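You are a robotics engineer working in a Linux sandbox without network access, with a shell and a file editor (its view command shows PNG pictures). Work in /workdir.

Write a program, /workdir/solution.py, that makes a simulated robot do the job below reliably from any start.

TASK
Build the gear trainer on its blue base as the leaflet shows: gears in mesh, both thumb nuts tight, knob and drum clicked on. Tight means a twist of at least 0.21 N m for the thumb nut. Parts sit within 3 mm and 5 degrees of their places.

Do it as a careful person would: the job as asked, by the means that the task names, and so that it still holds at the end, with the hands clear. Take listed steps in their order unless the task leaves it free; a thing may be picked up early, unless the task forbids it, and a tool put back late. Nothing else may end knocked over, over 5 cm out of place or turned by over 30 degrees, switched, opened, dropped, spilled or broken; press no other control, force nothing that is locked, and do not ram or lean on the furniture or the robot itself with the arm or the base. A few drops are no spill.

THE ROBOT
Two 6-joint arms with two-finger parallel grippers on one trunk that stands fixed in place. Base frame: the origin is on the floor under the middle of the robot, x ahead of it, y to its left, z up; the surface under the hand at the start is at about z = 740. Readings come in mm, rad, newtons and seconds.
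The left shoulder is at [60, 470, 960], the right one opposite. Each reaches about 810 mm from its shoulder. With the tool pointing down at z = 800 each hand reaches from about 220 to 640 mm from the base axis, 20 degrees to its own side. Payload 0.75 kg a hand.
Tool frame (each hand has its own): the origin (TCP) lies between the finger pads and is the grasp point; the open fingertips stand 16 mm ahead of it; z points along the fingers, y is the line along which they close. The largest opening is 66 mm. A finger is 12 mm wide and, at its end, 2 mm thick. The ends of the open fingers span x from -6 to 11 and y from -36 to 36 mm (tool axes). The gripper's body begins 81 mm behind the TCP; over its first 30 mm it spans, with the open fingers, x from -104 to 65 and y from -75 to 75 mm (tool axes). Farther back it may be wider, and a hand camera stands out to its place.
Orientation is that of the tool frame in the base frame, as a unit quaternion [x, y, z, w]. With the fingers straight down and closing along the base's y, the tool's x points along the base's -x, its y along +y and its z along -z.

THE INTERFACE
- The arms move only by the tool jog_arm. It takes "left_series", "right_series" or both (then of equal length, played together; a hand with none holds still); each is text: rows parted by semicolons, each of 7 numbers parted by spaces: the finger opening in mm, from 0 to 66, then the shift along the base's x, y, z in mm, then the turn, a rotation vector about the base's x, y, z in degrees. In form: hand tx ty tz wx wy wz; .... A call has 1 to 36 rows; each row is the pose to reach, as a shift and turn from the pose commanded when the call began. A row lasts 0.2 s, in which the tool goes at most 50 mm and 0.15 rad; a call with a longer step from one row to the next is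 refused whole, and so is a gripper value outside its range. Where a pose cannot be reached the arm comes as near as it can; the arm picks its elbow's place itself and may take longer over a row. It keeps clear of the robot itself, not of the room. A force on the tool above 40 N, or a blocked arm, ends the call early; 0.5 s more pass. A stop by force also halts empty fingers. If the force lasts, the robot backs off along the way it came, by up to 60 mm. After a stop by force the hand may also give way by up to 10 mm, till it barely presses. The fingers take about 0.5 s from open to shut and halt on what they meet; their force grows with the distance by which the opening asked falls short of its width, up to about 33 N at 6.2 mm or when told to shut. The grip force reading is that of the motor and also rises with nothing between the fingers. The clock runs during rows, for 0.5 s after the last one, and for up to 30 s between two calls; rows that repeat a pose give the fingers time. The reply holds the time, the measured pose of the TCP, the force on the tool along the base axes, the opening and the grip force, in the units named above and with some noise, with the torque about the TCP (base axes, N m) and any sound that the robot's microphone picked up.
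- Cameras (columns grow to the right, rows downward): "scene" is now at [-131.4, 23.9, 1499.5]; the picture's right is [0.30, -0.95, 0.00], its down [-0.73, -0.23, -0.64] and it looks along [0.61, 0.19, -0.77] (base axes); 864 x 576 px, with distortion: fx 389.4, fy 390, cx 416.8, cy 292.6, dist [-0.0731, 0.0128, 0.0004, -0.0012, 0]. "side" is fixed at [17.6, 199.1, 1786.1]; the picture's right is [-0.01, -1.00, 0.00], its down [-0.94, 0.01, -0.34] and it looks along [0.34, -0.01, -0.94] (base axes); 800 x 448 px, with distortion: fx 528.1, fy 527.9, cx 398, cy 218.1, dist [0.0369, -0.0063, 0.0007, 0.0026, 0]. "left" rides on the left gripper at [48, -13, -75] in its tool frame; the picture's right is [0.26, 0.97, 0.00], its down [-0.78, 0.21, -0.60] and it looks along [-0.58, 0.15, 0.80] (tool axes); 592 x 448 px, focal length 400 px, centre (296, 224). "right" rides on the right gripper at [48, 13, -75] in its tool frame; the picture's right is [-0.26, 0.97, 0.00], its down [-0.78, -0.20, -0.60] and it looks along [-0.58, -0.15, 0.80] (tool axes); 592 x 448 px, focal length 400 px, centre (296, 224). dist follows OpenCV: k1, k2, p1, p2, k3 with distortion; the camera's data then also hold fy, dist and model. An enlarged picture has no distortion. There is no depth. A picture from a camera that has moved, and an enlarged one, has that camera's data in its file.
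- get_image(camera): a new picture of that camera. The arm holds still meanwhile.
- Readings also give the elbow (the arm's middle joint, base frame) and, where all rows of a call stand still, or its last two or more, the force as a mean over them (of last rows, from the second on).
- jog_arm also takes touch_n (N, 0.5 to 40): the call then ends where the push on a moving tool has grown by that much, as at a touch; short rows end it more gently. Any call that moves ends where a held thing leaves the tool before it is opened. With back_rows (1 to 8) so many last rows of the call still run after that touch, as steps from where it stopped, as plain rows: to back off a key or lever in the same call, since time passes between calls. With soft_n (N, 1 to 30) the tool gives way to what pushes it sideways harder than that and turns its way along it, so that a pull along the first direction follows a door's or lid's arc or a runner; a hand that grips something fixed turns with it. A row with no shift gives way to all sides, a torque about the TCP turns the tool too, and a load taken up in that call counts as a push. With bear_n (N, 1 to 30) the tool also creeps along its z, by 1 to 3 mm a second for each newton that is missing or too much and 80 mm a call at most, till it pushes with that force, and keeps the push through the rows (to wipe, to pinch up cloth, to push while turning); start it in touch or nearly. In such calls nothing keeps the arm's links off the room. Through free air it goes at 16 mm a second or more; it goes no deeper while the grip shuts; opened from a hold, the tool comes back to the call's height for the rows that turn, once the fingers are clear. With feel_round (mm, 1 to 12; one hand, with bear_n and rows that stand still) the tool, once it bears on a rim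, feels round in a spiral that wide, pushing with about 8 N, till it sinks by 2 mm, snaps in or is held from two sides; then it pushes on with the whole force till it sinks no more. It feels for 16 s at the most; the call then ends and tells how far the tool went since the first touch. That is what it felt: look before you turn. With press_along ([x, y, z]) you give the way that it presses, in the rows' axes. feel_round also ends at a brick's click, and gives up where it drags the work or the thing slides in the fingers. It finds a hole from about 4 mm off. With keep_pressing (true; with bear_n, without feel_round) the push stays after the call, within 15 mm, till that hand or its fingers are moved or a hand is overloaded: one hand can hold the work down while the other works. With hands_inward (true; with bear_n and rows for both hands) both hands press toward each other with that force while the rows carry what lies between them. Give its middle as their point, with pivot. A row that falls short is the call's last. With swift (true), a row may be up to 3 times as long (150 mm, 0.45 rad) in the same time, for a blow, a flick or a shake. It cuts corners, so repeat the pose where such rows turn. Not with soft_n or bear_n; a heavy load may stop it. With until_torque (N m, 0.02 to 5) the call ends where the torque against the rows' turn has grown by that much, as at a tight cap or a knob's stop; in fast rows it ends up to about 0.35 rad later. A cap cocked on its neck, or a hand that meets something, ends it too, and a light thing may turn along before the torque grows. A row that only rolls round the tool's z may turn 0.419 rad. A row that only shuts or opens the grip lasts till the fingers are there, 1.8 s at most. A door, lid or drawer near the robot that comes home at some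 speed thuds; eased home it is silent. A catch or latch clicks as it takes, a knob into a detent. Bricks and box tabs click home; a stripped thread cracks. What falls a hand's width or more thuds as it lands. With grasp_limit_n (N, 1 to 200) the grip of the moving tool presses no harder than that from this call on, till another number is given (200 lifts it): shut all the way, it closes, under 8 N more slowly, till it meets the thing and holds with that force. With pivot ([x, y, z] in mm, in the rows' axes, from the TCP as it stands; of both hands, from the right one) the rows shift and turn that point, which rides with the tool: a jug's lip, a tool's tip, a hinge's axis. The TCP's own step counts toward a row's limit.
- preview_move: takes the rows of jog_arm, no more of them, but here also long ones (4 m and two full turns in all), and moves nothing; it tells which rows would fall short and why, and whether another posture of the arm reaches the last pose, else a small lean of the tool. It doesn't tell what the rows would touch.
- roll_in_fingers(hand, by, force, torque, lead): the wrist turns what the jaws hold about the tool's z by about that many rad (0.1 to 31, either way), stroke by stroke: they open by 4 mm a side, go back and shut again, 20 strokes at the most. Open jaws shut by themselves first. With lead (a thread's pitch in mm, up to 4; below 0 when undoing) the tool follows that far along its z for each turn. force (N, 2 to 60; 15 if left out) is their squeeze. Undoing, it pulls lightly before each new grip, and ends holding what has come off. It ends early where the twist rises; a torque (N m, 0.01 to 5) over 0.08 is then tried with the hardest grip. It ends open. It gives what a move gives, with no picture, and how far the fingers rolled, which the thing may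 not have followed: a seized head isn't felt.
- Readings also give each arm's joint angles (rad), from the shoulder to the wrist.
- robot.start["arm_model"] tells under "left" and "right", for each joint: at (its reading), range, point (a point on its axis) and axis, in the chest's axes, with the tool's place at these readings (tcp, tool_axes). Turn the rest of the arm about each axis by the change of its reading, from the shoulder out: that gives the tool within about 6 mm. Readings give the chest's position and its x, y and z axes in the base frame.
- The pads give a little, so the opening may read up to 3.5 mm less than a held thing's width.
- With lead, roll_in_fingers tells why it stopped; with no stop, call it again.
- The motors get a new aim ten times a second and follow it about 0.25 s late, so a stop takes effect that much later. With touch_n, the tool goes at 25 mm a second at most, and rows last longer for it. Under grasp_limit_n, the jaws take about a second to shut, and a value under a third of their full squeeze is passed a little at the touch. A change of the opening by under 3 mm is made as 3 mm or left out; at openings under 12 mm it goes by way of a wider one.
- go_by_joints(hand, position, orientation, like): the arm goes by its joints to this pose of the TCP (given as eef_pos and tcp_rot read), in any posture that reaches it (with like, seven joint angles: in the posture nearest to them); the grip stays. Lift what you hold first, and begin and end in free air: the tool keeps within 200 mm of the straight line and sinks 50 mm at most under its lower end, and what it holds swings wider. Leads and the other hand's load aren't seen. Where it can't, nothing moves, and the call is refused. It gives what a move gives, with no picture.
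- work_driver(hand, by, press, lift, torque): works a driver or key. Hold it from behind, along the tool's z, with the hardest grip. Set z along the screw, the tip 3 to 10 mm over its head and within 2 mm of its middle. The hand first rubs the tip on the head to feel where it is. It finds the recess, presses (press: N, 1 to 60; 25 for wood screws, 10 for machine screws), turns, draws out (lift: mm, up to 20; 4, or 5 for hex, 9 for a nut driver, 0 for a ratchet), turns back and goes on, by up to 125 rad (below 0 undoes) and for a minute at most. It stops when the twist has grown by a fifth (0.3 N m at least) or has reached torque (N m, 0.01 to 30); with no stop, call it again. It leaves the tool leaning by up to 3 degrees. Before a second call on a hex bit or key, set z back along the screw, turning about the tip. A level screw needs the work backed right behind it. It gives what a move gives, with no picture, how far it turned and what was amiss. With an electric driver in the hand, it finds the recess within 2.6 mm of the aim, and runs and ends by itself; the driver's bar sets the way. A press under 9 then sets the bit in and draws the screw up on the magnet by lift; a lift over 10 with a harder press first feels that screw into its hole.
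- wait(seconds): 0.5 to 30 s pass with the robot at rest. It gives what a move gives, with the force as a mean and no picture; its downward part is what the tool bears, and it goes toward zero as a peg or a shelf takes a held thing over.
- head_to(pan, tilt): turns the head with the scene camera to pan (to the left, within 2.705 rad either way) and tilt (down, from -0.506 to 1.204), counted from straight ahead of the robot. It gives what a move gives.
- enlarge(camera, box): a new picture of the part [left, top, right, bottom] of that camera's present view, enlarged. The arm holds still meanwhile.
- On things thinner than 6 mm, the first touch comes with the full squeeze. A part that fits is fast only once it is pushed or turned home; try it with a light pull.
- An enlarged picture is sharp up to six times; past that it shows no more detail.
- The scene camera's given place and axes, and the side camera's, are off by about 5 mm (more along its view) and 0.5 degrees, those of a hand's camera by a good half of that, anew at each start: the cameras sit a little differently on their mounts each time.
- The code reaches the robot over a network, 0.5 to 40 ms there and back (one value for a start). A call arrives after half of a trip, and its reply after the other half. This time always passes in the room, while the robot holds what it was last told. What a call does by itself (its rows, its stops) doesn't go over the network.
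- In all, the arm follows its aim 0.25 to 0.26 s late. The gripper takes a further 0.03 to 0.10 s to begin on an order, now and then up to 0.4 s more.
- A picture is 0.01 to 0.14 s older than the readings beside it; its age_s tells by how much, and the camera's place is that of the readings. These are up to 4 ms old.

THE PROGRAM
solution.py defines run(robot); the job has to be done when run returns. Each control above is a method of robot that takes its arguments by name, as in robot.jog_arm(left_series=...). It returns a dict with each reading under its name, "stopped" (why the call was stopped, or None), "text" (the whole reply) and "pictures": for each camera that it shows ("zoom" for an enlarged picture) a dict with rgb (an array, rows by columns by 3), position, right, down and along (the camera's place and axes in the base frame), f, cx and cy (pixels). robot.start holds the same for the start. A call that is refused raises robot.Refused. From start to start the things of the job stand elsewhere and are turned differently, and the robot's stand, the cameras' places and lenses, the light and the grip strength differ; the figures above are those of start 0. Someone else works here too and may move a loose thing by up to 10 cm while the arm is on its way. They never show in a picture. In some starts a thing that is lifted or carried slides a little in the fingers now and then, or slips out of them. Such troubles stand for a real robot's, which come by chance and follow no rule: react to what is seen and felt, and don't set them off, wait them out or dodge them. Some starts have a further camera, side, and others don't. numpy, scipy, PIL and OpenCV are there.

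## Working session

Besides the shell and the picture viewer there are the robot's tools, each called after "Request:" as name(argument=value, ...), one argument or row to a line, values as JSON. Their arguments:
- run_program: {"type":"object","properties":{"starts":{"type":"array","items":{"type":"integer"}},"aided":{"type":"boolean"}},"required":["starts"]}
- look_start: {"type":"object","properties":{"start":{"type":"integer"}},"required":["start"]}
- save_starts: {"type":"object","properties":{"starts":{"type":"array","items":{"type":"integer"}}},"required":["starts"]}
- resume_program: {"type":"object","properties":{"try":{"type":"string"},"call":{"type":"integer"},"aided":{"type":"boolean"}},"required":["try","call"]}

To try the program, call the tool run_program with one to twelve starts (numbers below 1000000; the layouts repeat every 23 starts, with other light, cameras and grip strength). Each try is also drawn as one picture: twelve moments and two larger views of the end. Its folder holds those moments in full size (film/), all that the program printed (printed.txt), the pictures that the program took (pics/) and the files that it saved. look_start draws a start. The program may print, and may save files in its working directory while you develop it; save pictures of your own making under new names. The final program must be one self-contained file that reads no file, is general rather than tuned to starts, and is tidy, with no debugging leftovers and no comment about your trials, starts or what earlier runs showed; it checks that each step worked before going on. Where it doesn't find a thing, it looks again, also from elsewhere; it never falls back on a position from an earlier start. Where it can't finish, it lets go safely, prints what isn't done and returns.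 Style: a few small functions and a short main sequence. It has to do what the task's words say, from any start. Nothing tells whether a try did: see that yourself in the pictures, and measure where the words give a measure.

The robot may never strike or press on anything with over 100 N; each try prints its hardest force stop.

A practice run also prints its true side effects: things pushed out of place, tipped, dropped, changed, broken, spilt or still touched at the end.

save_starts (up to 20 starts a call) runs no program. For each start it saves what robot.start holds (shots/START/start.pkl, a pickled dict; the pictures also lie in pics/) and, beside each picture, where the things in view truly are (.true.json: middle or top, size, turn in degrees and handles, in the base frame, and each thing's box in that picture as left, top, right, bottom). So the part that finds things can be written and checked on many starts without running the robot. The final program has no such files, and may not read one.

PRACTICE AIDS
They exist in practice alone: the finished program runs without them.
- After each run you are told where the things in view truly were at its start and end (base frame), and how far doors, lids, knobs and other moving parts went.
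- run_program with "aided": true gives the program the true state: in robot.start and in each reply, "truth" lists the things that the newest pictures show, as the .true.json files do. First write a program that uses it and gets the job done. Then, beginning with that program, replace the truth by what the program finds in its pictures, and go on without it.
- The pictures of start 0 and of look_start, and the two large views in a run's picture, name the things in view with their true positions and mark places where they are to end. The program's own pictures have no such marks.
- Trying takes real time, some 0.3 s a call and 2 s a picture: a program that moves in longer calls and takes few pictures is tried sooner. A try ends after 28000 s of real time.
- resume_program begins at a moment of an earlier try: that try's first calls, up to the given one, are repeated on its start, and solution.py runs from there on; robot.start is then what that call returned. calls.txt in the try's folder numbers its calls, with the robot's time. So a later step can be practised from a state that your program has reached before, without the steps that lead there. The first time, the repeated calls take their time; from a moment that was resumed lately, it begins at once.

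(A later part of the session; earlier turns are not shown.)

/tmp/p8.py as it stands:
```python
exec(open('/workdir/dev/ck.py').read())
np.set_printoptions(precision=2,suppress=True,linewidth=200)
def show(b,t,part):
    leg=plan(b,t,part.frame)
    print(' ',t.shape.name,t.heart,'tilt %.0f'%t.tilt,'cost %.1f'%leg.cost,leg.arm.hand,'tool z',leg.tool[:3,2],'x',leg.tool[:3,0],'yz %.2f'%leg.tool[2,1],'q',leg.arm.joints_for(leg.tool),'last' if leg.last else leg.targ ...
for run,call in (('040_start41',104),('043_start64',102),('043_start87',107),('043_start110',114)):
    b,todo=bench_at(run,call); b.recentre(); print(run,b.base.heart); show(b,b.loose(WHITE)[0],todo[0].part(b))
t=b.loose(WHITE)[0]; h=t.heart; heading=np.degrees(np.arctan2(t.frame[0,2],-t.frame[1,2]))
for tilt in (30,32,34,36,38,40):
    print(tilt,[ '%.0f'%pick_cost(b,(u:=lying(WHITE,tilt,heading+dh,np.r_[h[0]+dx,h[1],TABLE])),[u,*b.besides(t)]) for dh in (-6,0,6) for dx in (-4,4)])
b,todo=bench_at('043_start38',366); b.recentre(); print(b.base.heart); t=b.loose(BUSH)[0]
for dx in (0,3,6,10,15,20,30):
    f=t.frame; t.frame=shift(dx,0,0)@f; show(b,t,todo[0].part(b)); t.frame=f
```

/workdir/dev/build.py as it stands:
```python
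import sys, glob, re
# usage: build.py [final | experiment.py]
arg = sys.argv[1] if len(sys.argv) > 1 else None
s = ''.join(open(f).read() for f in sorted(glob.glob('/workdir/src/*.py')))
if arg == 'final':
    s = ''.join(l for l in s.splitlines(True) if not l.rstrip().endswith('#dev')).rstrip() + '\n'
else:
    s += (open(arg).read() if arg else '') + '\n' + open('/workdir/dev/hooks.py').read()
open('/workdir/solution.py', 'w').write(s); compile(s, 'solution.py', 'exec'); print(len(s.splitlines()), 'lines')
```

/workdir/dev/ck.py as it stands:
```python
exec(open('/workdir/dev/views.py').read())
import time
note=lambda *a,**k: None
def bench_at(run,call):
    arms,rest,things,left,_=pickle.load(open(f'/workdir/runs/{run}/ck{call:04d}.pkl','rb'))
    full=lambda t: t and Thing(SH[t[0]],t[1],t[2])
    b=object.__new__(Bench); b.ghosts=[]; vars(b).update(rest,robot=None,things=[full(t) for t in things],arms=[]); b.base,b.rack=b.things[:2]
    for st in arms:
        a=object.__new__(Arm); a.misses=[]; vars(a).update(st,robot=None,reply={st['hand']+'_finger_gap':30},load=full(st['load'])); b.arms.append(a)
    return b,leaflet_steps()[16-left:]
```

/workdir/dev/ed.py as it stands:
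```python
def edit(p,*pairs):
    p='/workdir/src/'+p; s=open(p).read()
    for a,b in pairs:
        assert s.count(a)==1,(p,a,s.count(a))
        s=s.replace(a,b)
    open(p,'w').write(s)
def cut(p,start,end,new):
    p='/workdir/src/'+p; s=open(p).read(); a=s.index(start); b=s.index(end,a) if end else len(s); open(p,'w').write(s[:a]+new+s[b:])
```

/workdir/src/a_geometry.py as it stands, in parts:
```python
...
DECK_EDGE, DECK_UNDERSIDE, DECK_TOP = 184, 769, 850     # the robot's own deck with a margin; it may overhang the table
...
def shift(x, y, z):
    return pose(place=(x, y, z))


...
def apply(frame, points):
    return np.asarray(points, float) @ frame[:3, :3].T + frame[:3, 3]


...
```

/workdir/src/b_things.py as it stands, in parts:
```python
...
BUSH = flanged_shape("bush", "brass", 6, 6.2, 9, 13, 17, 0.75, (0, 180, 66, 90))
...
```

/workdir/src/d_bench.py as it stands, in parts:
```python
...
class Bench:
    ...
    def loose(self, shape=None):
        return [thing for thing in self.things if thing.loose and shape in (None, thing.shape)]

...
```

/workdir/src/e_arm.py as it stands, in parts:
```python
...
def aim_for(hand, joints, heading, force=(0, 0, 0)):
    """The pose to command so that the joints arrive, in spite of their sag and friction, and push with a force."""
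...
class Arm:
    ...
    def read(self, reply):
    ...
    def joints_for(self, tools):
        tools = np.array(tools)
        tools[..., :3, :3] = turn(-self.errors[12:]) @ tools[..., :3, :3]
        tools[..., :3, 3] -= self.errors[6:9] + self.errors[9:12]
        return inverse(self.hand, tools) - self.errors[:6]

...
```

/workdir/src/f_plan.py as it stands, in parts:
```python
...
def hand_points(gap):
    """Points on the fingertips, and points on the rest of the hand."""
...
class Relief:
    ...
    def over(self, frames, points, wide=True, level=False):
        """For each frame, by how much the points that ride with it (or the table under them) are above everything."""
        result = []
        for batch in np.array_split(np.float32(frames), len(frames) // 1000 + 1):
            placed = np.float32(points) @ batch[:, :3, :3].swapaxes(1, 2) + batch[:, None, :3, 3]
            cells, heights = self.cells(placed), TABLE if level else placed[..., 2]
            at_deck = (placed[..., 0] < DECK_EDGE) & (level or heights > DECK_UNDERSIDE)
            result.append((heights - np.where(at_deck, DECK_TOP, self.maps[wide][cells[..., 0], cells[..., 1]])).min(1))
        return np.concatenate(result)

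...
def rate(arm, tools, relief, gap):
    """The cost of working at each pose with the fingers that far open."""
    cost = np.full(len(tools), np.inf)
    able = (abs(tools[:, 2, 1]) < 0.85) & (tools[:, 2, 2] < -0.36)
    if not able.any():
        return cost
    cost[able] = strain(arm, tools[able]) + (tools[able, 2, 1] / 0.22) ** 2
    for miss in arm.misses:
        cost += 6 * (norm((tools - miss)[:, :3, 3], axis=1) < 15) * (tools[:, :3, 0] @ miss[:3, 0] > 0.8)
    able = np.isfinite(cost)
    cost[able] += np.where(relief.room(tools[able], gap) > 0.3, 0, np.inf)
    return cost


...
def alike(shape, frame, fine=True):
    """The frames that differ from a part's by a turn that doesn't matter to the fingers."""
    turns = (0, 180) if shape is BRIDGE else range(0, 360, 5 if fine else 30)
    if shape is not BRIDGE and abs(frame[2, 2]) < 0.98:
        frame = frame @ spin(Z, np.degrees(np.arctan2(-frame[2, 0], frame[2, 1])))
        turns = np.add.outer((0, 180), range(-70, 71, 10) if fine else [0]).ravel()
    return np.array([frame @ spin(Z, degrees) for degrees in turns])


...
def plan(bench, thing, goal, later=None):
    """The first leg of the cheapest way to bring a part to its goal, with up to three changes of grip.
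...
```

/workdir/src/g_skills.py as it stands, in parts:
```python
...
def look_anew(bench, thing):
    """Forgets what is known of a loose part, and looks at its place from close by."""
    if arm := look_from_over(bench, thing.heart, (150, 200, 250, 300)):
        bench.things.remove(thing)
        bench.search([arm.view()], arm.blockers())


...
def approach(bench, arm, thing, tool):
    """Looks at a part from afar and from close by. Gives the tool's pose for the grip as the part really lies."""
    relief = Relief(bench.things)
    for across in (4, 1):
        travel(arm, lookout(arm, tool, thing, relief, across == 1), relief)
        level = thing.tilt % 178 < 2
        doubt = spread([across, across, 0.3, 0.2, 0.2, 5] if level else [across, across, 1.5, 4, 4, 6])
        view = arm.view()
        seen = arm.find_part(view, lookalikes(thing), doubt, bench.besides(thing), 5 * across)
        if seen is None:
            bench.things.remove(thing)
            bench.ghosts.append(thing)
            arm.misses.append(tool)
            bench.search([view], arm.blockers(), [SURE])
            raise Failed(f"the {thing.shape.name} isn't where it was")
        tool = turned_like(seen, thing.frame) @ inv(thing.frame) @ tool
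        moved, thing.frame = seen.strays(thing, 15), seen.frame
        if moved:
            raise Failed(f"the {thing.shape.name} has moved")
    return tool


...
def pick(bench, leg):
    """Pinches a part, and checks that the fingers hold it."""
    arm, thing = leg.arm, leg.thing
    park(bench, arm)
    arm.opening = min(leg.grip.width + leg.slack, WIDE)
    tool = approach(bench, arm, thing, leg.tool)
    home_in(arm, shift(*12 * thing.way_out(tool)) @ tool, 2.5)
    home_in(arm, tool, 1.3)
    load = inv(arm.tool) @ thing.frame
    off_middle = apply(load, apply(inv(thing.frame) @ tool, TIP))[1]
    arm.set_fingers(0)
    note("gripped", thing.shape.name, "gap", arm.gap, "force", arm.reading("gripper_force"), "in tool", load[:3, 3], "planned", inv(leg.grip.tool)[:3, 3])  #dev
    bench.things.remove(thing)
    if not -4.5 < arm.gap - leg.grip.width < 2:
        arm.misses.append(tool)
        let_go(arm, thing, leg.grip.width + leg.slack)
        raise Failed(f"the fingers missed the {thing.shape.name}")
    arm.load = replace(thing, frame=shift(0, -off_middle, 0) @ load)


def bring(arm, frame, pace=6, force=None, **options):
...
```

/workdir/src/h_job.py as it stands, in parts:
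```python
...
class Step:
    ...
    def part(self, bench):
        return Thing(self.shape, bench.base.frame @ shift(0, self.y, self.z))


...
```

```bash
cd /workdir; sed -n 66,208p runs/046_start84/log.txt | cut -c1-230 | grep -v "sight" | head -100; echo; sed -n 124,165p runs/046_start133/log.txt | cut -c1-230
```

```text
c67 t139 LEG bush 48.00 [211.8 -39.8 750.8] tilt 0.06 right 0.60 last lean -9.94 slack 18
  c69 t151 move right free miss [ 0.3 -0.4  0.6  0.4 -0.1 -0.2] q [ 1.7  4.9 -6.3 -1.3  8.2  0.3] hd [ 1 -1  1  1 -1 -1] F [ 5.3 11.  -2.3] gap 43.70 
  c71 t154 move right free miss [-0.5 -0.6 -0.6 -0.   0.1 -0.2] q [-0.2  0.6 -3.8 -1.1  2.7 -3.5] hd [ 1  1  1  1 -1 -1] F [1.1 0.6 4.1] gap 43.70 
c73 t155 TEXT right hand out of reach, approached as far as the arm can: row 2 (row 2: the arm would meet the robot's body; short by 5.0 mm and 0.0 rad)
  c73 t155 move right free miss [ 0.1 -1.   6.8 -0.  -0.1 -0.1] q [  0.6  16.4  -3.2   3.6 -12.7  -5.6] hd [ 1  1  1  1 -1 -1] F [0.2 1.3 3.9] gap 43.70 
c74 t156 TEXT right hand out of reach, approached as far as the arm can: row 1 (row 1: the arm would meet the robot's body; short by 8.0 mm and 0.017 rad)
  c74 t156 move right free miss [ 0.  -1.1  6.6 -0.  -0.1 -0.1] q [  0.4  16.4  -3.9   3.5 -12.   -5.5] hd [ 0  1 -1  1 -1 -1] F [0.4 0.5 3.4] gap 43.70 
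c75 t157 TEXT right hand out of reach, approached as far as the arm can: row 1 (row 1: the arm would meet the robot's body; short by 8.0 mm and 0.017 rad)
  c75 t157 move right free miss [ 0.  -1.2  6.4 -0.  -0.1 -0.1] q [  0.5  16.3  -4.4   3.3 -11.3  -5.2] hd [ 0  1 -1  1 -1 -1] F [0.7 0.9 3.2] gap 43.70 
c76 t158 TEXT right hand out of reach, approached as far as the arm can: row 1 (row 1: the arm would meet the robot's body; short by 8.0 mm and 0.017 rad)
  c76 t158 move right free miss [-0.1 -1.3  6.3 -0.   0.  -0.1] q [  1.2  16.   -4.6   1.1 -11.9  -3.1] hd [ 0  1 -1  1 -1 -1] F [1.7 1.  3.1] gap 43.70 
c77 t158 TEXT right hand out of reach, approached as far as the arm can: row 1 (row 1: the arm would meet the robot's body; short by 8.0 mm and 0.017 rad)
  c77 t158 move right free miss [-0.3 -1.4  6.2 -0.   0.  -0.1] q [  0.9  16.2  -5.5   0.9 -11.2  -3.2] hd [ 1  1 -1  0 -1 -1] F [0.2 0.2 2.9] gap 43.70 
c78 t159 TEXT right hand out of reach, approached as far as the arm can: row 1 (row 1: the arm would meet the robot's body; short by 8.0 mm and 0.017 rad)
  c78 t159 move right free miss [-0.3 -1.5  6.2 -0.1  0.1 -0.1] q [  0.7  15.3  -4.    2.1 -13.5  -4.4] hd [ 1  1 -1  0 -1 -1] F [0.  0.2 3.2] gap 43.70 
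c79 t160 TEXT right hand out of reach, approached as far as the arm can: row 1 (row 1: the arm would meet the robot's body; short by 8.0 mm and 0.017 rad)
  c79 t160 move right free miss [-0.4 -1.6  6.1 -0.1  0.1 -0.1] q [  0.6  15.5  -4.7   1.9 -12.9  -4.3] hd [ 1  1 -1  1 -1 -1] F [ 0.4 -0.8  2.2] gap 43.70 
c80 t160 TEXT right hand out of reach, approached as far as the arm can: row 1 (row 1: the arm would meet the robot's body; short by 8.0 mm and 0.017 rad)
  c80 t160 move right free miss [-0.4 -1.7 17.9 -0.1  0.1 -0.1] q [  0.7  40.5  -4.    5.9 -38.2 -10.9] hd [ 1  1 -1  1 -1 -1] F [-1.4 -1.9  3.1] gap 43.70 
c81 t161 TEXT right hand out of reach, approached as far as the arm can: row 1 (row 1: the arm would meet the robot's body; short by 9.0 mm and 0.017 rad)
  c81 t161 move right free miss [-0.4 -1.7 17.9 -0.1  0.1 -0.1] q [  0.7  40.5  -4.    5.9 -38.2 -10.9] hd [ 1  1 -1  1 -1 -1] F [-1.1 -2.8  2.1] gap 43.70 
c82 t162 TEXT right hand out of reach, approached as far as the arm can: row 1 (row 1: the arm would meet the robot's body; short by 9.0 mm and 0.017 rad)
  c82 t162 move right free miss [-0.5 -1.7 17.8 -0.1  0.1 -0.1] q [  0.5  40.5  -4.2   5.8 -37.9 -11. ] hd [ 1  1 -1  1 -1 -1] F [-0.6 -2.3  3.2] gap 43.70 
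c83 t163 TEXT right hand out of reach, approached as far as the arm can: row 1 (row 1: the arm would meet the robot's body; short by 9.0 mm and 0.017 rad)
  c83 t163 move right free miss [-0.3 -1.8 17.7 -0.1  0.1 -0.1] q [  1.   40.3  -4.3   5.8 -37.7 -10.4] hd [ 0  1 -1  1 -1 -1] F [-0.5 -3.1  2.9] gap 43.70 
c84 t163 TEXT right hand out of reach, approached as far as the arm can: row 1 (row 1: the arm would meet the robot's body; short by 9.0 mm and 0.017 rad)
  c84 t163 move right free miss [-0.3 -1.8 17.6 -0.1  0.1 -0.1] q [  1.   40.1  -4.3   5.7 -37.5 -10.4] hd [ 1  1 -1  1 -1 -1] F [-0.2 -2.6  2.9] gap 43.70 
c85 t164 TEXT right hand out of reach, approached as far as the arm can: row 1 (row 1: the arm would meet the robot's body; short by 9.0 mm and 0.017 rad)
  c85 t164 move right free miss [-0.4 -1.8 17.5 -0.1  0.1 -0.1] q [  0.8  40.   -4.6   5.7 -37.2 -10.5] hd [ 1  1 -1  1 -1 -1] F [-0.8 -2.8  3.3] gap 43.70 
c86 t165 TEXT right hand out of reach, approached as far as the arm can: row 1 (row 1: the arm would meet the robot's body; short by 9.0 mm and 0.017 rad)
  c86 t165 move right free miss [-0.4 -1.8 17.4 -0.1  0.1 -0.1] q [  0.8  39.8  -4.6   5.6 -37.  -10.4] hd [ 1  1 -1  1 -1 -1] F [-0.6 -2.   1.8] gap 43.70 
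c87 t166 TEXT right hand out of reach, approached as far as the arm can: row 1 (row 1: the arm would meet the robot's body; short by 8.0 mm and 0.017 rad)
  c87 t166 move right free miss [-0.4 -1.9 17.4 -0.1  0.1 -0.1] q [  0.8  40.1  -5.1   5.6 -36.8 -10.2] hd [ 1  1 -1  1 -1 -1] F [-1.5 -2.4  2. ] gap 43.70 
c88 t166 TEXT right hand out of reach, approached as far as the arm can: row 1 (row 1: the arm would meet the robot's body; short by 9.0 mm and 0.017 rad)
  c88 t166 move right free miss [-0.4 -1.9 17.3 -0.1  0.1 -0.1] q [  0.8  39.9  -5.1   5.5 -36.5 -10.2] hd [ 1  1 -1  1 -1 -1] F [-0.8 -1.9  2.1] gap 43.70 
c88 t166 TROUBLE the right hand can't get to its place
c88 t166 CHECKPOINT 1 cpu 27.00
c88 t166 LEG bush 48.00 [211.3 -34.6 750.9] tilt 0.05 right 0.60 last lean -9.95 slack 18
  c89 t176 move right free miss [-2.5 -1.7 -5.6 -1.   0.4  0.1] q [ -3.6 -13.2   1.3   1.5  -7.2  -3.5] hd [-1  1 -1 -1  1 -1] F [-2.8 -6.8  0.7] gap 43.70 
  c91 t179 move right free miss [-0.7 -0.2  0.2  0.2  0.   0.3] q [-0.6  3.  -5.2 -2.5  4.8  7.1] hd [ 1  1  1  1 -1 -1] F [-0.1  0.4  3.8] gap 43.70 
  c93 t180 move right free miss [-0.9 -0.5 -0.7 -0.1  0.2  0.2] q [-0.4 -1.2 -1.1 -2.6 -1.1  3.9] hd [ 1  1  1  1 -1 -1] F [-0.5 -2.2  3.6] gap 43.70 
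c94 t181 TEXT right hand out of reach, approached as far as the arm can: row 1 (row 1: the arm would meet the robot's body; short by 3.0 mm and 0.0 rad)
  c94 t181 move right free miss [-0.9 -0.5 11.2 -0.1  0.2  0.2] q [ -0.5  23.8   0.2   1.5 -26.9  -2.9] hd [ 1  1  1  1 -1 -1] F [-0.7 -1.5  3.4] gap 43.70 
c95 t182 TEXT right hand out of reach, approached as far as the arm can: row 1 (row 1: the arm would meet the robot's body; short by 10.0 mm and 0.017 rad)
  c95 t182 move right free miss [-0.9 -0.6 11.1 -0.2  0.2  0.2] q [ -0.6  22.9   1.7   2.6 -29.2  -4.1] hd [ 0  1  0  0 -1 -1] F [ 0.5 -2.   4.2] gap 43.70 
c96 t182 TEXT right hand out of reach, approached as far as the arm can: row 1 (row 1: the arm would meet the robot's body; short by 9.0 mm and 0.017 rad)
  c96 t182 move right free miss [-1.  -0.6 11.  -0.2  0.3  0.2] q [ -0.   22.3   2.    0.4 -30.   -2.2] hd [-1  1  0  1 -1 -1] F [-0.9 -1.   3.4] gap 43.70 
c97 t183 TEXT right hand out of reach, approached as far as the arm can: row 1 (row 1: the arm would meet the robot's body; short by 9.0 mm and 0.017 rad)
  c97 t183 move right free miss [-1.1 -0.7 10.9 -0.1  0.3  0.2] q [  0.3  23.3  -0.4  -0.9 -26.9  -0.5] hd [ 0  1  1  0 -1 -1] F [-0.4 -1.7  3.5] gap 43.70 
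c98 t184 TEXT right hand out of reach, approached as far as the arm can: row 1 (row 1: the arm would meet the robot's body; short by 9.0 mm and 0.017 rad)
  c98 t184 move right free miss [-1.1 -0.7 10.8 -0.1  0.3  0.2] q [  0.3  23.2  -0.4  -1.  -26.6  -0.4] hd [ 0  1  0  0 -1  0] F [-0.3 -1.9  3.3] gap 43.70 
c99 t185 TEXT right hand out of reach, approached as far as the arm can: row 1 (row 1: the arm would meet the robot's body; short by 9.0 mm and 0.017 rad)
  c99 t185 move right free miss [-1.  -0.9 10.7 -0.1  0.3  0.2] q [  0.7  23.3  -1.2  -1.1 -26.2   0.1] hd [ 0  1  0  0 -1  0] F [-1.  -0.8  2.6] gap 43.70 
c100 t185 TEXT right hand out of reach, approached as far as the arm can: row 1 (row 1: the arm would meet the robot's body; short by 9.0 mm and 0.017 rad)
  c100 t185 move right free miss [-1.  -1.  10.6 -0.1  0.3  0.2] q [  0.8  23.4  -1.7  -1.2 -25.8   0.3] hd [ 1  1  0  0 -1  0] F [-0.1 -1.8  2.9] gap 43.70 
c101 t186 TEXT right hand out of reach, approached as far as the arm can: row 1 (row 1: the arm would meet the robot's body; short by 9.0 mm and 0.017 rad)
  c101 t186 move right free miss [-1.  -1.  10.5 -0.1  0.3  0.2] q [  0.8  23.2  -1.7  -1.2 -25.5   0.4] hd [ 1  1  0  0 -1  0] F [-0.5 -1.5  2.7] gap 43.70 
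c102 t187 TEXT right hand out of reach, approached as far as the arm can: row 1 (row 1: the arm would meet the robot's body; short by 8.0 mm and 0.017 rad)
  c102 t187 move right free miss [-1.  -1.  10.4 -0.1  0.3  0.2] q [  0.8  23.   -1.7  -1.3 -25.3   0.5] hd [ 1  1  0  0 -1  0] F [-0.5 -1.5  3.6] gap 43.70 
c102 t187 TROUBLE the right hand can't get to its place
c102 t187 CHECKPOINT 1 cpu 33.48
c102 t187 LEG bush 48.00 [211.5 -34.6 751. ] tilt 0.04 right 0.60 last lean -9.96 slack 18
  c103 t196 move right free miss [-1.2 -2.6 -5.7 -0.7  0.2 -0.3] q [-1.1 -7.7 -8.5  2.6  4.6 -7.5] hd [-1  1 -1 -1  1 -1] F [-4.9 -8.1 -0.3] gap 43.70 
  c105 t200 move right free miss [ 1.4 -0.   0.2 -0.  -0.2  0.3] q [ 1.3 -0.6  2.5  4.9 -1.3  3.7] hd [ 1  1  1  1 -1 -1] F [0.5 1.5 3.9] gap 43.70 
  c107 t201 move right free miss [ 1.3 -0.9  0.4 -0.3 -0.1 -0.1] q [ 2.2 -0.1  1.8  4.1 -5.1 -2.2] hd [ 1  1  1  1 -1 -1] F [ 0.4 -0.5  3.1] gap 43.70 
c108 t202 TEXT right hand out of reach, approached as far as the arm can: row 2 (row 2: the arm would meet the robot's body; short by 6.0 mm and 0.0 rad)
  c108 t202 move right free miss [ 1.2 -1.  12.2 -0.3 -0.1 -0.1] q [  2.1  25.1   2.5   8.  -30.3  -9. ] hd [ 1  1  1  1 -1 -1] F [-0.4 -0.8  3.7] gap 43.70 
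c109 t203 TEXT right hand out of reach, approached as far as the arm can: row 1 (row 1: the arm would meet the robot's body; short by 8.0 mm and 0.017 rad)
  c109 t203 move right free miss [ 1.2 -1.  12.1 -0.2 -0.1 -0.1] q [  2.1  24.9   2.4   8.  -30.1  -8.9] hd [ 1  1  1  1 -1 -1] F [ 0.3 -0.8  3.2] gap 43.70 
c110 t204 TEXT right hand out of reach, approached as far as the arm can: row 1 (row 1: the arm would meet the robot's body; short by 8.0 mm and 0.017 rad)
  c110 t204 move right free miss [ 1.  -1.1 12.  -0.2 -0.1 -0.1] q [  1.9  25.    1.7   7.9 -29.6  -8.8] hd [ 1  1  1  1 -1 -1] F [ 0.  -0.6  3.5] gap 43.70 
c111 t204 TEXT right hand out of reach, approached as far as the arm can: row 1 (row 1: the arm would meet the robot's body; short by 8.0 mm and 0.017 rad)
  c111 t204 move right free miss [ 1.  -1.1 11.9 -0.2 -0.1 -0.1] q [  1.9  24.9   1.7   7.8 -29.4  -8.7] hd [ 1  1  0  1 -1 -1] F [-0.5 -1.1  3.6] gap 43.70 
c112 t205 TEXT right hand out of reach, approached as far as the arm can: row 1 (row 1: the arm would meet the robot's body; short by 9.0 mm and 0.017 rad)
  c112 t205 move right free miss [ 0.8 -1.2 11.7 -0.2 -0.1 -0. ] q [  1.6  24.9   0.8   7.6 -28.5  -8.8] hd [ 1  1  0  1 -1 -1] F [-0.1 -0.9  2.4] gap 43.70 
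c113 t206 TEXT right hand out of reach, approached as far as the arm can: row 1 (row 1: the arm would meet the robot's body; short by 9.0 mm and 0.017 rad)
  c113 t206 move right free miss [ 0.8 -1.3 11.6 -0.2 -0.1 -0. ] q [  1.7  24.9   0.3   7.5 -28.1  -8.5] hd [ 1  1  0  1 -1 -1] F [-0.2 -0.9  4.5] gap 43.70 
c114 t206 TEXT right hand out of reach, approached as far as the arm can: row 1 (row 1: the arm would meet the robot's body; short by 9.0 mm and 0.017 rad)
  c114 t206 move right free miss [ 0.7 -1.3 11.5 -0.2 -0.  -0. ] q [  1.5  24.9   0.1   7.5 -27.7  -8.6] hd [ 1  1  0  1 -1 -1] F [ 0.  -0.9  2.5] gap 43.70 
c115 t207 TEXT right hand out of reach, approached as far as the arm can: row 1 (row 1: the arm would meet the robot's body; short by 9.0 mm and 0.017 rad)
  c115 t207 move right free miss [ 0.8 -1.3 11.4 -0.4 -0.   0.1] q [  1.3  23.6   2.3   8.7 -30.5  -8. ] hd [ 1  1  0  1 -1 -1] F [ 0.2 -1.4  2.6] gap 43.70 
c116 t208 TEXT right hand out of reach, approached as far as the arm can: row 1 (row 1: the arm would meet the robot's body; short by 9.0 mm and 0.017 rad)
  c116 t208 move right free miss [ 0.6 -1.4 11.3 -0.4 -0.   0.1] q [  1.2  23.7   1.6   8.6 -30.   -7.9] hd [ 1  1  1  1 -1 -1] F [-0.8 -1.6  2.3] gap 43.70 
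c116 t208 TROUBLE the right hand can't get to its place
c116 t208 CHECKPOINT 1 cpu 40.17
c116 t208 LEG bush 48.00 [211.3 -34.7 751.1] tilt 0.04 right 0.60 last lean -9.97 slack 18
  c117 t218 move right free miss [-2.1 -1.7 -6.6 -0.6  0.5 -0.1] q [ -1.1 -10.7  -7.2  -4.2   5.2  -0.2] hd [-1  1 -1 -1  1 -1] F [-3.  -6.7  0.5] gap 43.70 
  c119 t221 move right free miss [-1.   1.3  0.5  0.1 -0.   0.2] q [-2.8 -0.3  2.7 -0.4 -0.4  0.7] hd [ 1  1  1  1 -1 -1] F [1.3 1.1 3.7] gap 43.70 
  c121 t222 move right free miss [ 0.4 -0.4  0.2  0.   0.2 -0.1] q [ 2.2  0.3 -0.3 -3.  -1.5  2.3] hd [-1  1  1  1 -1 -1] F [-0.6  1.6  4. ] gap 43.70 
c122 t224 TEXT right hand out of reach, approached as far as the arm can: row 3 (row 3: the arm would meet the robot's body; short by 6.0 mm and 0.0 rad)
  c122 t224 move right free miss [ 0.4 -0.3  8.4  0.   0.2 -0.1] q [  2.3  17.3   1.1  -0.5 -19.7  -1.7] hd [ 1  1  1  1 -1 -1] F [0.1 1.  3.1] gap 43.70 
c123 t224 TEXT right hand out of reach, approached as far as the arm can: row 1 (row 1: the arm would meet the robot's body; short by 9.0 mm and 0.017 rad)
  c123 t224 move right free miss [ 0.3 -0.4  8.3  0.   0.2 -0.1] q [  2.2  17.4   0.4  -0.7 -19.1  -1.7] hd [ 1  1  0  0 -1  0] F [0.8 0.7 3.1] gap 43.70 
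c124 t225 TEXT right hand out of reach, approached as far as the arm can: row 1 (row 1: the arm would meet the robot's body; short by 9.0 mm and 0.017 rad)
  c124 t225 move right free miss [ 0.3 -0.5  8.1  0.   0.2 -0.1] q [  2.3  17.3  -0.1  -0.8 -18.5  -1.3] hd [ 1  1  0  0 -1  0] F [0.4 1.5 3.1] gap 43.70 
c125 t226 TEXT right hand out of reach, approached as far as the arm can: row 1 (row 1: the arm would meet the robot's body; short by 8.0 mm and 0.017 rad)
  c125 t226 move right free miss [ 0.3 -0.6  8.  -0.1  0.3 -0.1] q [  2.9  15.9   2.   -1.8 -21.9  -0.5] hd [ 1  1  0  0 -1  0] F [-0.1  0.8  3.2] gap 43.70 
c126 t226 TEXT right hand out of reach, approached as far as the arm can: row 1 (row 1: the arm would meet the robot's body; short by 8.0 mm and 0.017 rad)
  c126 t226 move right free miss [ 0.  -0.7  7.8  0.   0.3 -0.2] q [  2.8  17.   -1.1  -3.3 -18.   -1. ] hd [ 1  1  0  0 -1  0] F [0.5 0.2 2.6] gap 43.70 
c127 t227 TEXT right hand out of reach, approached as far as the arm can: row 1 (row 1: the arm would meet the robot's body; short by 8.0 mm and 0.017 rad)

c101 t204 LEG white gear 0 [711.5 101.4 767.3] tilt 36.42 left 61.03 [406.   59.4 743.5] lean -56.09 slack 18
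  c103 t214 move right free miss [ 1.2 -0.3  3.7 -0.1 -1.  -0.1] q [ 1.6 10.1  4.7 -2.1  2.6 -0.4] hd [-1 -1  1  1  1 -1] F [ 6.1 -0.8  1.2] gap 34.60 
  c105 t224 move left free miss [-0.4 -0.4  2.8 -0.4  0.4 -0.5] q [ 3.9  7.8 -0.9 -7.2 18.1  7.6] hd [-1  1  1 -1  1  1] F [-0.5  0.4  2.6] gap 28.00 
c106 t224 sight left white gear span 20.26 rough 0.31 score 0.46 n 169 tilt 34.31 off [-0.8 -1.6 -1.1 -0.2 -2.1 -0.4] [ov046 n106]
  c107 t227 move left free miss [-0.6 -0.2 -1.3  0.2  0.   0.2] q [ -2.7  -1.8   0.5 -16.2  -6.7  15.3] hd [-1  1 -1 -1  1  1] F [-6.7  5.   7.1] gap 28.00 
c108 t227 sight left white gear span 8.09 rough 0.31 score 0.50 n 159 tilt 33.22 off [-0.   0.4 -0.5  0.2 -0.9  1.7] [ov047 n108]
  c109 t229 move left free miss [ 1.3  0.8  0.4  0.1 -0.4  0.1] q [  0.7  -2.3   3.   15.9  -5.3 -12. ] hd [-1  1 -1 -1  1  1] F [-6.8  4.4  7.4] gap 28.00 
  c110 t230 move left free miss [ 1.1 -2.   7.4 -0.2 -0.7 -0.4] q [ -0.3   9.9  -1.2  31.2   3.3 -24.5] hd [-1  1 -1  1 -1 -1] F [-10.1   5.6  12.5] gap 28.00 
  c111 t232 move left free miss [ 1.9 -1.6  7.4 -0.4 -0.7 -0.1] q [ -0.2   7.7   3.5  13.    0.3 -12.3] hd [-1  1 -1  1  1 -1] F [-10.3   5.7  14.7] gap 28.00 
  c112 t233 move left free miss [ 2.1 -1.5  7.7 -0.6 -0.7  0. ] q [  0.    8.1   2.1  32.2  -0.1 -34.5] hd [-1  1  1  1  1 -1] F [-1.3  0.1 13.1] gap 28.00 
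  c113 t234 move left free miss [ 2.2 -1.1  7.5 -0.5 -0.5  0.3] q [-0.6  7.6  5.2 -8.5 -3.6  3.2] hd [-1  1  1  1  1 -1] F [-2.3  0.5 14.3] gap 28.00 
  c114 t235 move left free miss [ 2.  -1.2  7.3 -0.3 -0.5  0.1] q [ -0.4   7.6   5.5 -18.9  -1.7  17.7] hd [-1  1  1 -1 -1  1] F [-4.1  1.3 16.9] gap 28.00 
  c115 t237 move left free miss [ 2.  -2.   7.5 -0.2 -0.8 -0.1] q [-1.4  6.4  5.5 13.9 -2.5 -9.4] hd [-1  1  1 -1 -1  1] F [-3.2  0.8 19.3] gap 28.00 
  c116 t238 move left free miss [ 2.  -1.7  7.4 -0.3 -0.7  0. ] q [-1.2  7.1  5.3  1.2 -2.5  0.4] hd [-1  1  1  1 -1 -1] F [-3.9  1.3 18.7] gap 28.00 
  c117 t239 move left free miss [ 2.4 -1.5  7.2 -0.3 -0.5  0.1] q [ -0.5   5.9   8.9 -26.5  -1.7  25.3] hd [-1  1  1  1 -1 -1] F [-4.9  1.7 19.8] gap 28.00 
  c118 t241 move left free miss [ 2.4 -1.7  7.4 -0.4 -0.7 -0.1] q [ 0.   6.3  6.6  5.7  0.7 -4.7] hd [-1  1  1 -1 -1  1] F [-3.1  0.7 20.9] gap 28.00 
c118 t241 TROUBLE the left hand can't get to its place
c118 t241 CHECKPOINT 3 cpu 43.37
c118 t241 LEG white gear 0 [711.7 100.1 766.7] tilt 33.21 left inf last lean -109.26 slack 18
  c120 t253 move left free miss [ -7.7   6.4 -22.7  -1.3   1.8  -1.5] q [ 19.1   7.  -86.5 -74.6  61.3  75. ] hd [-1 -1 -1  1  1 -1] F [ 5.4 -3.3 -4.8] gap 65.90 
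c121 t253 TROUBLE no hand can bring the white gear to its place
c121 t253 CHECKPOINT 3 cpu 49.34
c121 t253 LEG white gear 0 [711.6 100.9 764.8] tilt 36.56 left 61.20 [406.   59.4 743.5] lean -54.08 slack 18
  c123 t265 move left free miss [ 0.3  0.2 -5.   0.2 -0.   0.2] q [ -0.9 -11.8   4.1  15.5  -4.1 -15.9] hd [-1  1  1 -1 -1  1] F [ 0.  -0.3  3.5] gap 28.00 
c124 t265 sight left white gear span 20 rough 0.33 score 0.44 n 172 tilt 34.36 off [ 2.2 -1.4  1.3 -0.3 -2.2  0.8] [ov048 n124]
  c125 t269 move left free miss [ 0.6 -0.6 -1.2  0.2  0.1 -0.2] q [  0.3  -5.3   7.6 -10.5   0.7  14.8] hd [-1  1 -1 -1 -1  1] F [-8.1  6.4  6.7] gap 28.00 
c126 t269 sight left white gear span 6.57 rough 0.27 score 0.48 n 154 tilt 33.49 off [ 0.   0.   0.7  0.1 -0.9  0.8] [ov049 n126]
  c127 t270 move left free miss [ 0.3 -0.3 -0.7 -0.1  0.  -0. ] q [ 0.4 -2.7  3.  -1.3  1.9  0.6] hd [-1  1 -1 -1 -1  1] F [-7.   4.5  4.7] gap 28.00 
  c128 t272 move left free miss [-0.1  0.1  2.1 -0.1 -0.1  0.1] q [-0.2  5.4 -5.2  6.3 -0.  -8.1] hd [-1  1 -1  1  1 -1] F [-11.8   8.4   6.1] gap 28.00 
c129 t273 gripped white gear gap 9.80 force 32.80 in tool [  3.6 -25.6  40.9] planned [  3.4 -23.8  39.7]
c129 t273 turn 19.27 clash 0.00
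  c132 t287 move left free miss [-0.6  1.8 -2.7  0.3  0.2  0.4] q [ 0.5 -1.1 -8.  -7.5  6.2  4.7] hd [ 1  1 -1  1 -1 -1] F [-6.1  4.2  3.4] gap 9.60 
c133 t287 sight left base span 5.85 rough -1.00 score 0.00 n 0 tilt 0.00 off [ 0.  0.  0. -0.  0. -0.] [ov050 n133]
c133 t287 load left white gear first 0.48 score 0.48 off (tool) [-0.  -0.  -0.  -0.  -0.  -0.9] [ov051 n133]
  c134 t289 move left free miss [ 1.6 -0.3 -0.8  0.1 -0.1  0.1] q [ 0.8 -4.3  6.1  2.1  1.5 -1.9] hd [ 1  1 -1  1 -1 -1] F [-6.3  4.3  3.6] gap 9.60 
c135 t289 sight left base span 5.78 rough -1.00 score 0.00 n 0 tilt 0.00 off [ 0.  0.  0. -0.  0. -0.] [ov052 n135]
c135 t289 load left white gear first 0.44 score 0.44 off (tool) [-0.  -0.  -0.  -0.  -0.  -0.1] [ov053 n135]
  c136 t291 move left free miss [ 1.1  0.5  0.6  0.1 -0.1 -0.2] q [ 2.4  0.3  3.7  8.6 -1.4 -3.7] hd [ 1  1  1  1 -1 -1] F [ 2.1 -0.7  3.1] gap 9.60 
  c137 t293 move left [0. 0. 0.] miss [ 0.1  0.3  0.7  0.1 -0.2 -0.1] q [ 0.2  2.8 -1.   3.1  1.5 -0.3] hd [ 1  1  1  1 -1 -1] F [0.8 0.1 3.5] gap 9.60 
  c138 t294 move left [0. 0. 0.] miss [-0.1  0.  -0.1  0.   0.  -0. ] q [-0.1 -0.1 -0.3 -0.5  0.1  0.6] hd [ 1  1  1  1 -1 -1] F [ 0.7 -0.8  2.6] gap 9.60 
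  c140 t297 move left free miss [ 0.6 -1.5  2.  -0.1 -0.2 -0.2] q [-1.7  1.7  5.   3.6 -1.4 -2.4] hd [-1 -1  1 -1  1  1] F [ 5.5 -4.9 -7.6] gap 19.50 
c140 t297 LEG white gear 0 [406.   42.1 767.4] tilt 36.00 right 1.26 last lean 21.00 slack 18
```

```bash
cd /workdir; cat > /tmp/p10.py <<'EOF'
exec(open('/workdir/dev/ck.py').read())
np.set_printoptions(precision=1,suppress=True,linewidth=200)
b,todo=bench_at('046_start84',88); part=todo[0].part(b)
leg=min((plan(b,t,part.frame) for t in b.loose(BUSH)),key=lambda l:l.cost)
T=leg.tool; print(T.round(2), leg.arm.hand, leg.arm.joints_for(T).round(2), leg.arm.errors[6:9], np.degrees(leg.arm.errors[:6]))
A=aim_for(leg.arm.hand, leg.arm.joints_for(T), np.zeros(6)); print(A.round(2))
for M in (T,A):
    p=np.concatenate(hand_points(44)); w=apply(M,p)
    d=np.maximum(w[:,0]-180, w[:,2]-845); d[w[:,2]<770]=99
    for k in np.argsort(d)[:6]: print(p[k],w[k],d[k].round(1))
    print()
EOF
python /tmp/p10.py
```

```text
[[  1.   -0.2  -0.2 209.5]
 [ -0.2  -1.    0.  -34.3]
 [ -0.2  -0.   -1.  767.8]
 [  0.    0.    0.    1. ]] right [ 1.2  0.7  1.6  0.3  0.9 -1.9] [1.8 2.8 1.1] [ 0.2  0.3  0.1 -3.5  0.8 -1.6]
[[  0.9  -0.2  -0.2 205.3]
 [ -0.2  -1.    0.1 -22.5]
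 [ -0.2  -0.1  -1.  782.7]
 [  0.    0.    0.    1. ]]
[-25.  75. -81.] [ 186.  -106.3  851.8] 6.8
[-25.  47. -62.] [187.6 -78.2 833.1] 7.6
[-22.7  46.4 -52.2] [188.3 -77.7 823.1] 8.3
[-25.  60. -81.] [188.6 -91.6 851.8] 8.6
[-20.5  45.7 -42.3] [188.8 -77.1 812.9] 8.8
[-38.  50. -81.] [177.7 -79.5 854.1] 9.1

[-25.  47. -62.] [181.8 -68.5 846.1] 1.8
[-22.7  46.4 -52.2] [182.3 -67.4 836.1] 2.3
[-20.5  45.7 -42.3] [182.7 -66.2 826. ] 2.7
[-18.2  45.1 -32.5] [183.1 -65.2 816. ] 3.1
[-25.  37. -62.] [184.3 -58.8 846.6] 4.3
[-22.7  36.6 -52.2] [184.7 -57.9 836.6] 4.7
```

```bash
cd /workdir; cat > /tmp/e1.py <<'EOF'
exec(open('/workdir/dev/ed.py').read())
edit('g_skills.py', ('''            arm.misses.append(tool)
            bench.search''','''            bench.search'''), ('''        arm.misses.append(tool)
        let_go''','''        let_go'''), ('''    tool = approach(bench, arm, thing, leg.tool)
''','''    arm.misses.append(leg.tool)         # till it has worked
    tool = approach(bench, arm, thing, leg.tool)
'''), ('''    arm.load = replace(thing, frame=shift(0, -off_middle, 0) @ load)
''','''    arm.load = replace(thing, frame=shift(0, -off_middle, 0) @ load)
    arm.misses.pop()
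'''))
edit('f_plan.py', ('(placed[..., 0] < DECK_EDGE)','(placed[..., 0] < DECK_EDGE + 5 * wide)'), ('abs(tools[:, 2, 1]) < 0.85','abs(tools[:, 2, 1]) < 0.88'), ('range(-70, 71, 10) if fine','range(-70, 71, 5) if fine'))
EOF
python /tmp/e1.py; python dev/build.py; time python /tmp/p8.py; python /tmp/p10.py;  grep -n "TROUBLE\|NOT HOME\|LEG red\|LEG white" runs/046_start49/log.txt runs/046_start54/log.txt | cut -c1-200; grep -n "TROUBLE" runs/046_start57/log.txt
```

```text
2043 lines
040_start41 [ 556.43 -141.13  758.  ]
  white gear [713.34  95.42 767.16] tilt 36 cost 60.5 left tool z [ 0.79 -0.24 -0.57] x [ 0.18  0.97 -0.15] yz 0.81 q [ 0.61  1.1   0.96 -1.07  0.33 -0.09] [407.36  56.95 743.53]
043_start64 [ 557.14 -138.97  758.  ]
  white gear [712.83  98.31 767.09] tilt 36 cost 60.2 left tool z [ 0.79 -0.23 -0.57] x [ 0.17  0.97 -0.15] yz 0.81 q [ 0.61  1.11  0.95 -1.05  0.34 -0.11] [406.88  58.14 743.53]
043_start87 [ 555.35 -139.62  758.  ]
  white gear [711.85  97.26 766.57] tilt 35 cost 62.3 left tool z [ 0.82 -0.15 -0.56] x [ 0.11  0.99 -0.1 ] yz 0.82 q [ 0.64  1.14  0.89 -1.12  0.46 -0.04] [405.46  57.79 743.53]
043_start110 [ 556.08 -140.7   758.  ]
  white gear [713.16  96.23 766.88] tilt 34 cost 62.5 left tool z [ 0.82 -0.15 -0.56] x [ 0.12  0.99 -0.1 ] yz 0.83 q [ 0.64  1.14  0.89 -1.13  0.45 -0.04] [406.56  57.02 743.53]
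30 ['23', 'inf', '22', 'inf', '21', 'inf']
32 ['24', 'inf', 'inf', 'inf', '23', 'inf']
34 ['24', '25', '25', '28', '31', 'inf']
36 ['24', '24', '24', '24', '24', '27']
38 ['22', '23', '23', '23', '23', '23']
40 ['21', '22', '22', '22', '22', '22']
[399.48 -88.84 758.  ]
  bush [173.77 172.62 750.88] tilt 0 cost inf left tool z [ 0. -0.  1.] x [-0.  1.  0.] yz 0.00 q [ 1.2   1.8   1.2  -3.15  3.01  0.37] last
  bush [176.77 172.62 750.88] tilt 0 cost inf left tool z [ 0. -0.  1.] x [-0.  1.  0.] yz 0.00 q [ 1.19  1.8   1.2  -3.15  3.01  0.37] last
  bush [179.77 172.62 750.88] tilt 0 cost inf left tool z [ 0. -0.  1.] x [-0.  1.  0.] yz 0.00 q [ 1.18  1.8   1.19 -3.15  3.    0.38] last
  bush [183.77 172.62 750.88] tilt 0 cost 6.5 left tool z [-0.71  0.   -0.71] x [-0.71 -0.    0.71] yz 0.00 q [0.82 0.7  1.84 0.56 1.27 0.43] last
  bush [188.77 172.62 750.88] tilt 0 cost 6.5 left tool z [-0.7   0.12 -0.71] x [-0.7   0.12  0.71] yz 0.00 q [0.86 0.74 1.75 0.46 1.36 0.38] last
  bush [193.77 172.62 750.88] tilt 0 cost 5.1 left tool z [-0.64  0.   -0.77] x [-0.77 -0.    0.64] yz 0.00 q [0.83 0.66 1.86 0.52 1.21 0.46] last
  bush [203.77 172.62 750.88] tilt 0 cost 5.1 left tool z [-0.6   0.22 -0.77] x [-0.72  0.26  0.64] yz 0.00 q [0.9  0.74 1.69 0.33 1.37 0.33] last
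[[  1.   -0.1  -0.2 209.4]
 [ -0.1  -1.    0.  -34.4]
 [ -0.2  -0.   -1.  767.8]
 [  0.    0.    0.    1. ]] right [ 1.2  0.7  1.6  0.3  0.9 -2. ] [1.8 2.8 1.1] [ 0.2  0.3  0.1 -3.5  0.8 -1.6]
[[  1.   -0.2  -0.2 205.1]
 [ -0.1  -1.    0.1 -22.6]
 [ -0.2  -0.1  -1.  782.7]
 [  0.    0.    0.    1. ]]
[-38.  50. -81.] [181.7 -82.2 854.1] 9.1
[-38.   35.7 -81. ] [183.  -68.  854.1] 9.1
[-38.   21.4 -81. ] [184.2 -53.7 854.1] 9.1
[-38.    7.1 -81. ] [185.5 -39.5 854.1] 9.1
[-38.   -7.1 -81. ] [186.7 -25.4 854.1] 9.1
[-38.  -21.4 -81. ] [188.  -11.1 854.1] 9.1

[-25.  47. -62.] [185.4 -70.6 845.8] 5.4
[-22.7  46.4 -52.2] [185.8 -69.5 835.8] 5.8
[-20.5  45.7 -42.3] [186.1 -68.3 825.7] 6.1
[-18.2  45.1 -32.5] [186.5 -67.2 815.7] 6.5
[-25.  37. -62.] [187.  -60.7 846.4] 7.0
[-22.7  36.6 -52.2] [187.4 -59.8 836.3] 7.4

runs/046_start49/log.txt:128:c104 t201 LEG white gear 0 [577.7 111.7 769.5] tilt 0.14 left 1.36 last lean -14.89 slack 18
runs/046_start49/log.txt:132:c106 t207 TROUBLE the white gear isn't where it was
runs/046_start49/log.txt:139:c116 t228 LEG white gear 0 [603.3 136.9 769.9] tilt 123.57 left 21.11 [331.5 181.3 743.5] lean -34.09 slack 18
runs/046_start49/log.txt:158:c135 t299 LEG white gear 0 [343.7 193.5 767.4] tilt 36.00 left 0.88 last lean 26.00 slack 18
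runs/046_start49/log.txt:189:c160 t340 LEG red gear 48.00 [384.4 242.2 764.3] tilt 0.19 left 0.00 last lean 0.19 slack 18
runs/046_start49/log.txt:193:c162 t346 TROUBLE the red gear isn't where it was
runs/046_start49/log.txt:195:c162 t346 LEG red gear 48.00 [436.6 205.5 761.1] tilt 104.63 left 18.94 last lean 44.17 slack 9
runs/046_start49/log.txt:228:c187 t404 TROUBLE the red gear isn't in its place
runs/046_start49/log.txt:413:c326 t683 TROUBLE the bush slipped out of the fingers
runs/046_start54/log.txt:37:c40 t108 TROUBLE the bush isn't where it was
runs/046_start54/log.txt:148:c125 t258 LEG white gear 0 [597.1 341.5 767.3] tilt 34.20 left 4.30 last lean -0.80 slack 18
runs/046_start54/log.txt:177:c147 t300 LEG red gear 48.00 [520.8 217.1 763.3] tilt 0.44 left 0.00 last lean 0.44 slack 18
runs/046_start54/log.txt:189:c156 t319 TROUBLE the red gear isn't to be seen in the fingers
runs/046_start54/log.txt:193:c157 t322 TROUBLE the red gear slipped out of the fingers
runs/046_start54/log.txt:200:c167 t335 LEG red gear 48.00 [572.5 117.6 761.4] tilt 104.56 left 30.09 [382.3 348.4 766.4] lean 15.44 slack 18
runs/046_start54/log.txt:220:c187 t378 LEG red gear 48.00 [382.3 371.5 760.6] tilt 104.00 left 9.87 last lean -39.00 slack 18
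runs/046_start54/log.txt:667:c543 t1088 TROUBLE the thumb nut slipped out of the fingers
75:c65 t141 TROUBLE the bush has moved
601:c442 t866 TROUBLE the bush doesn't go in
real	0m12.889s
user	0m12.665s
sys	0m0.375s
```

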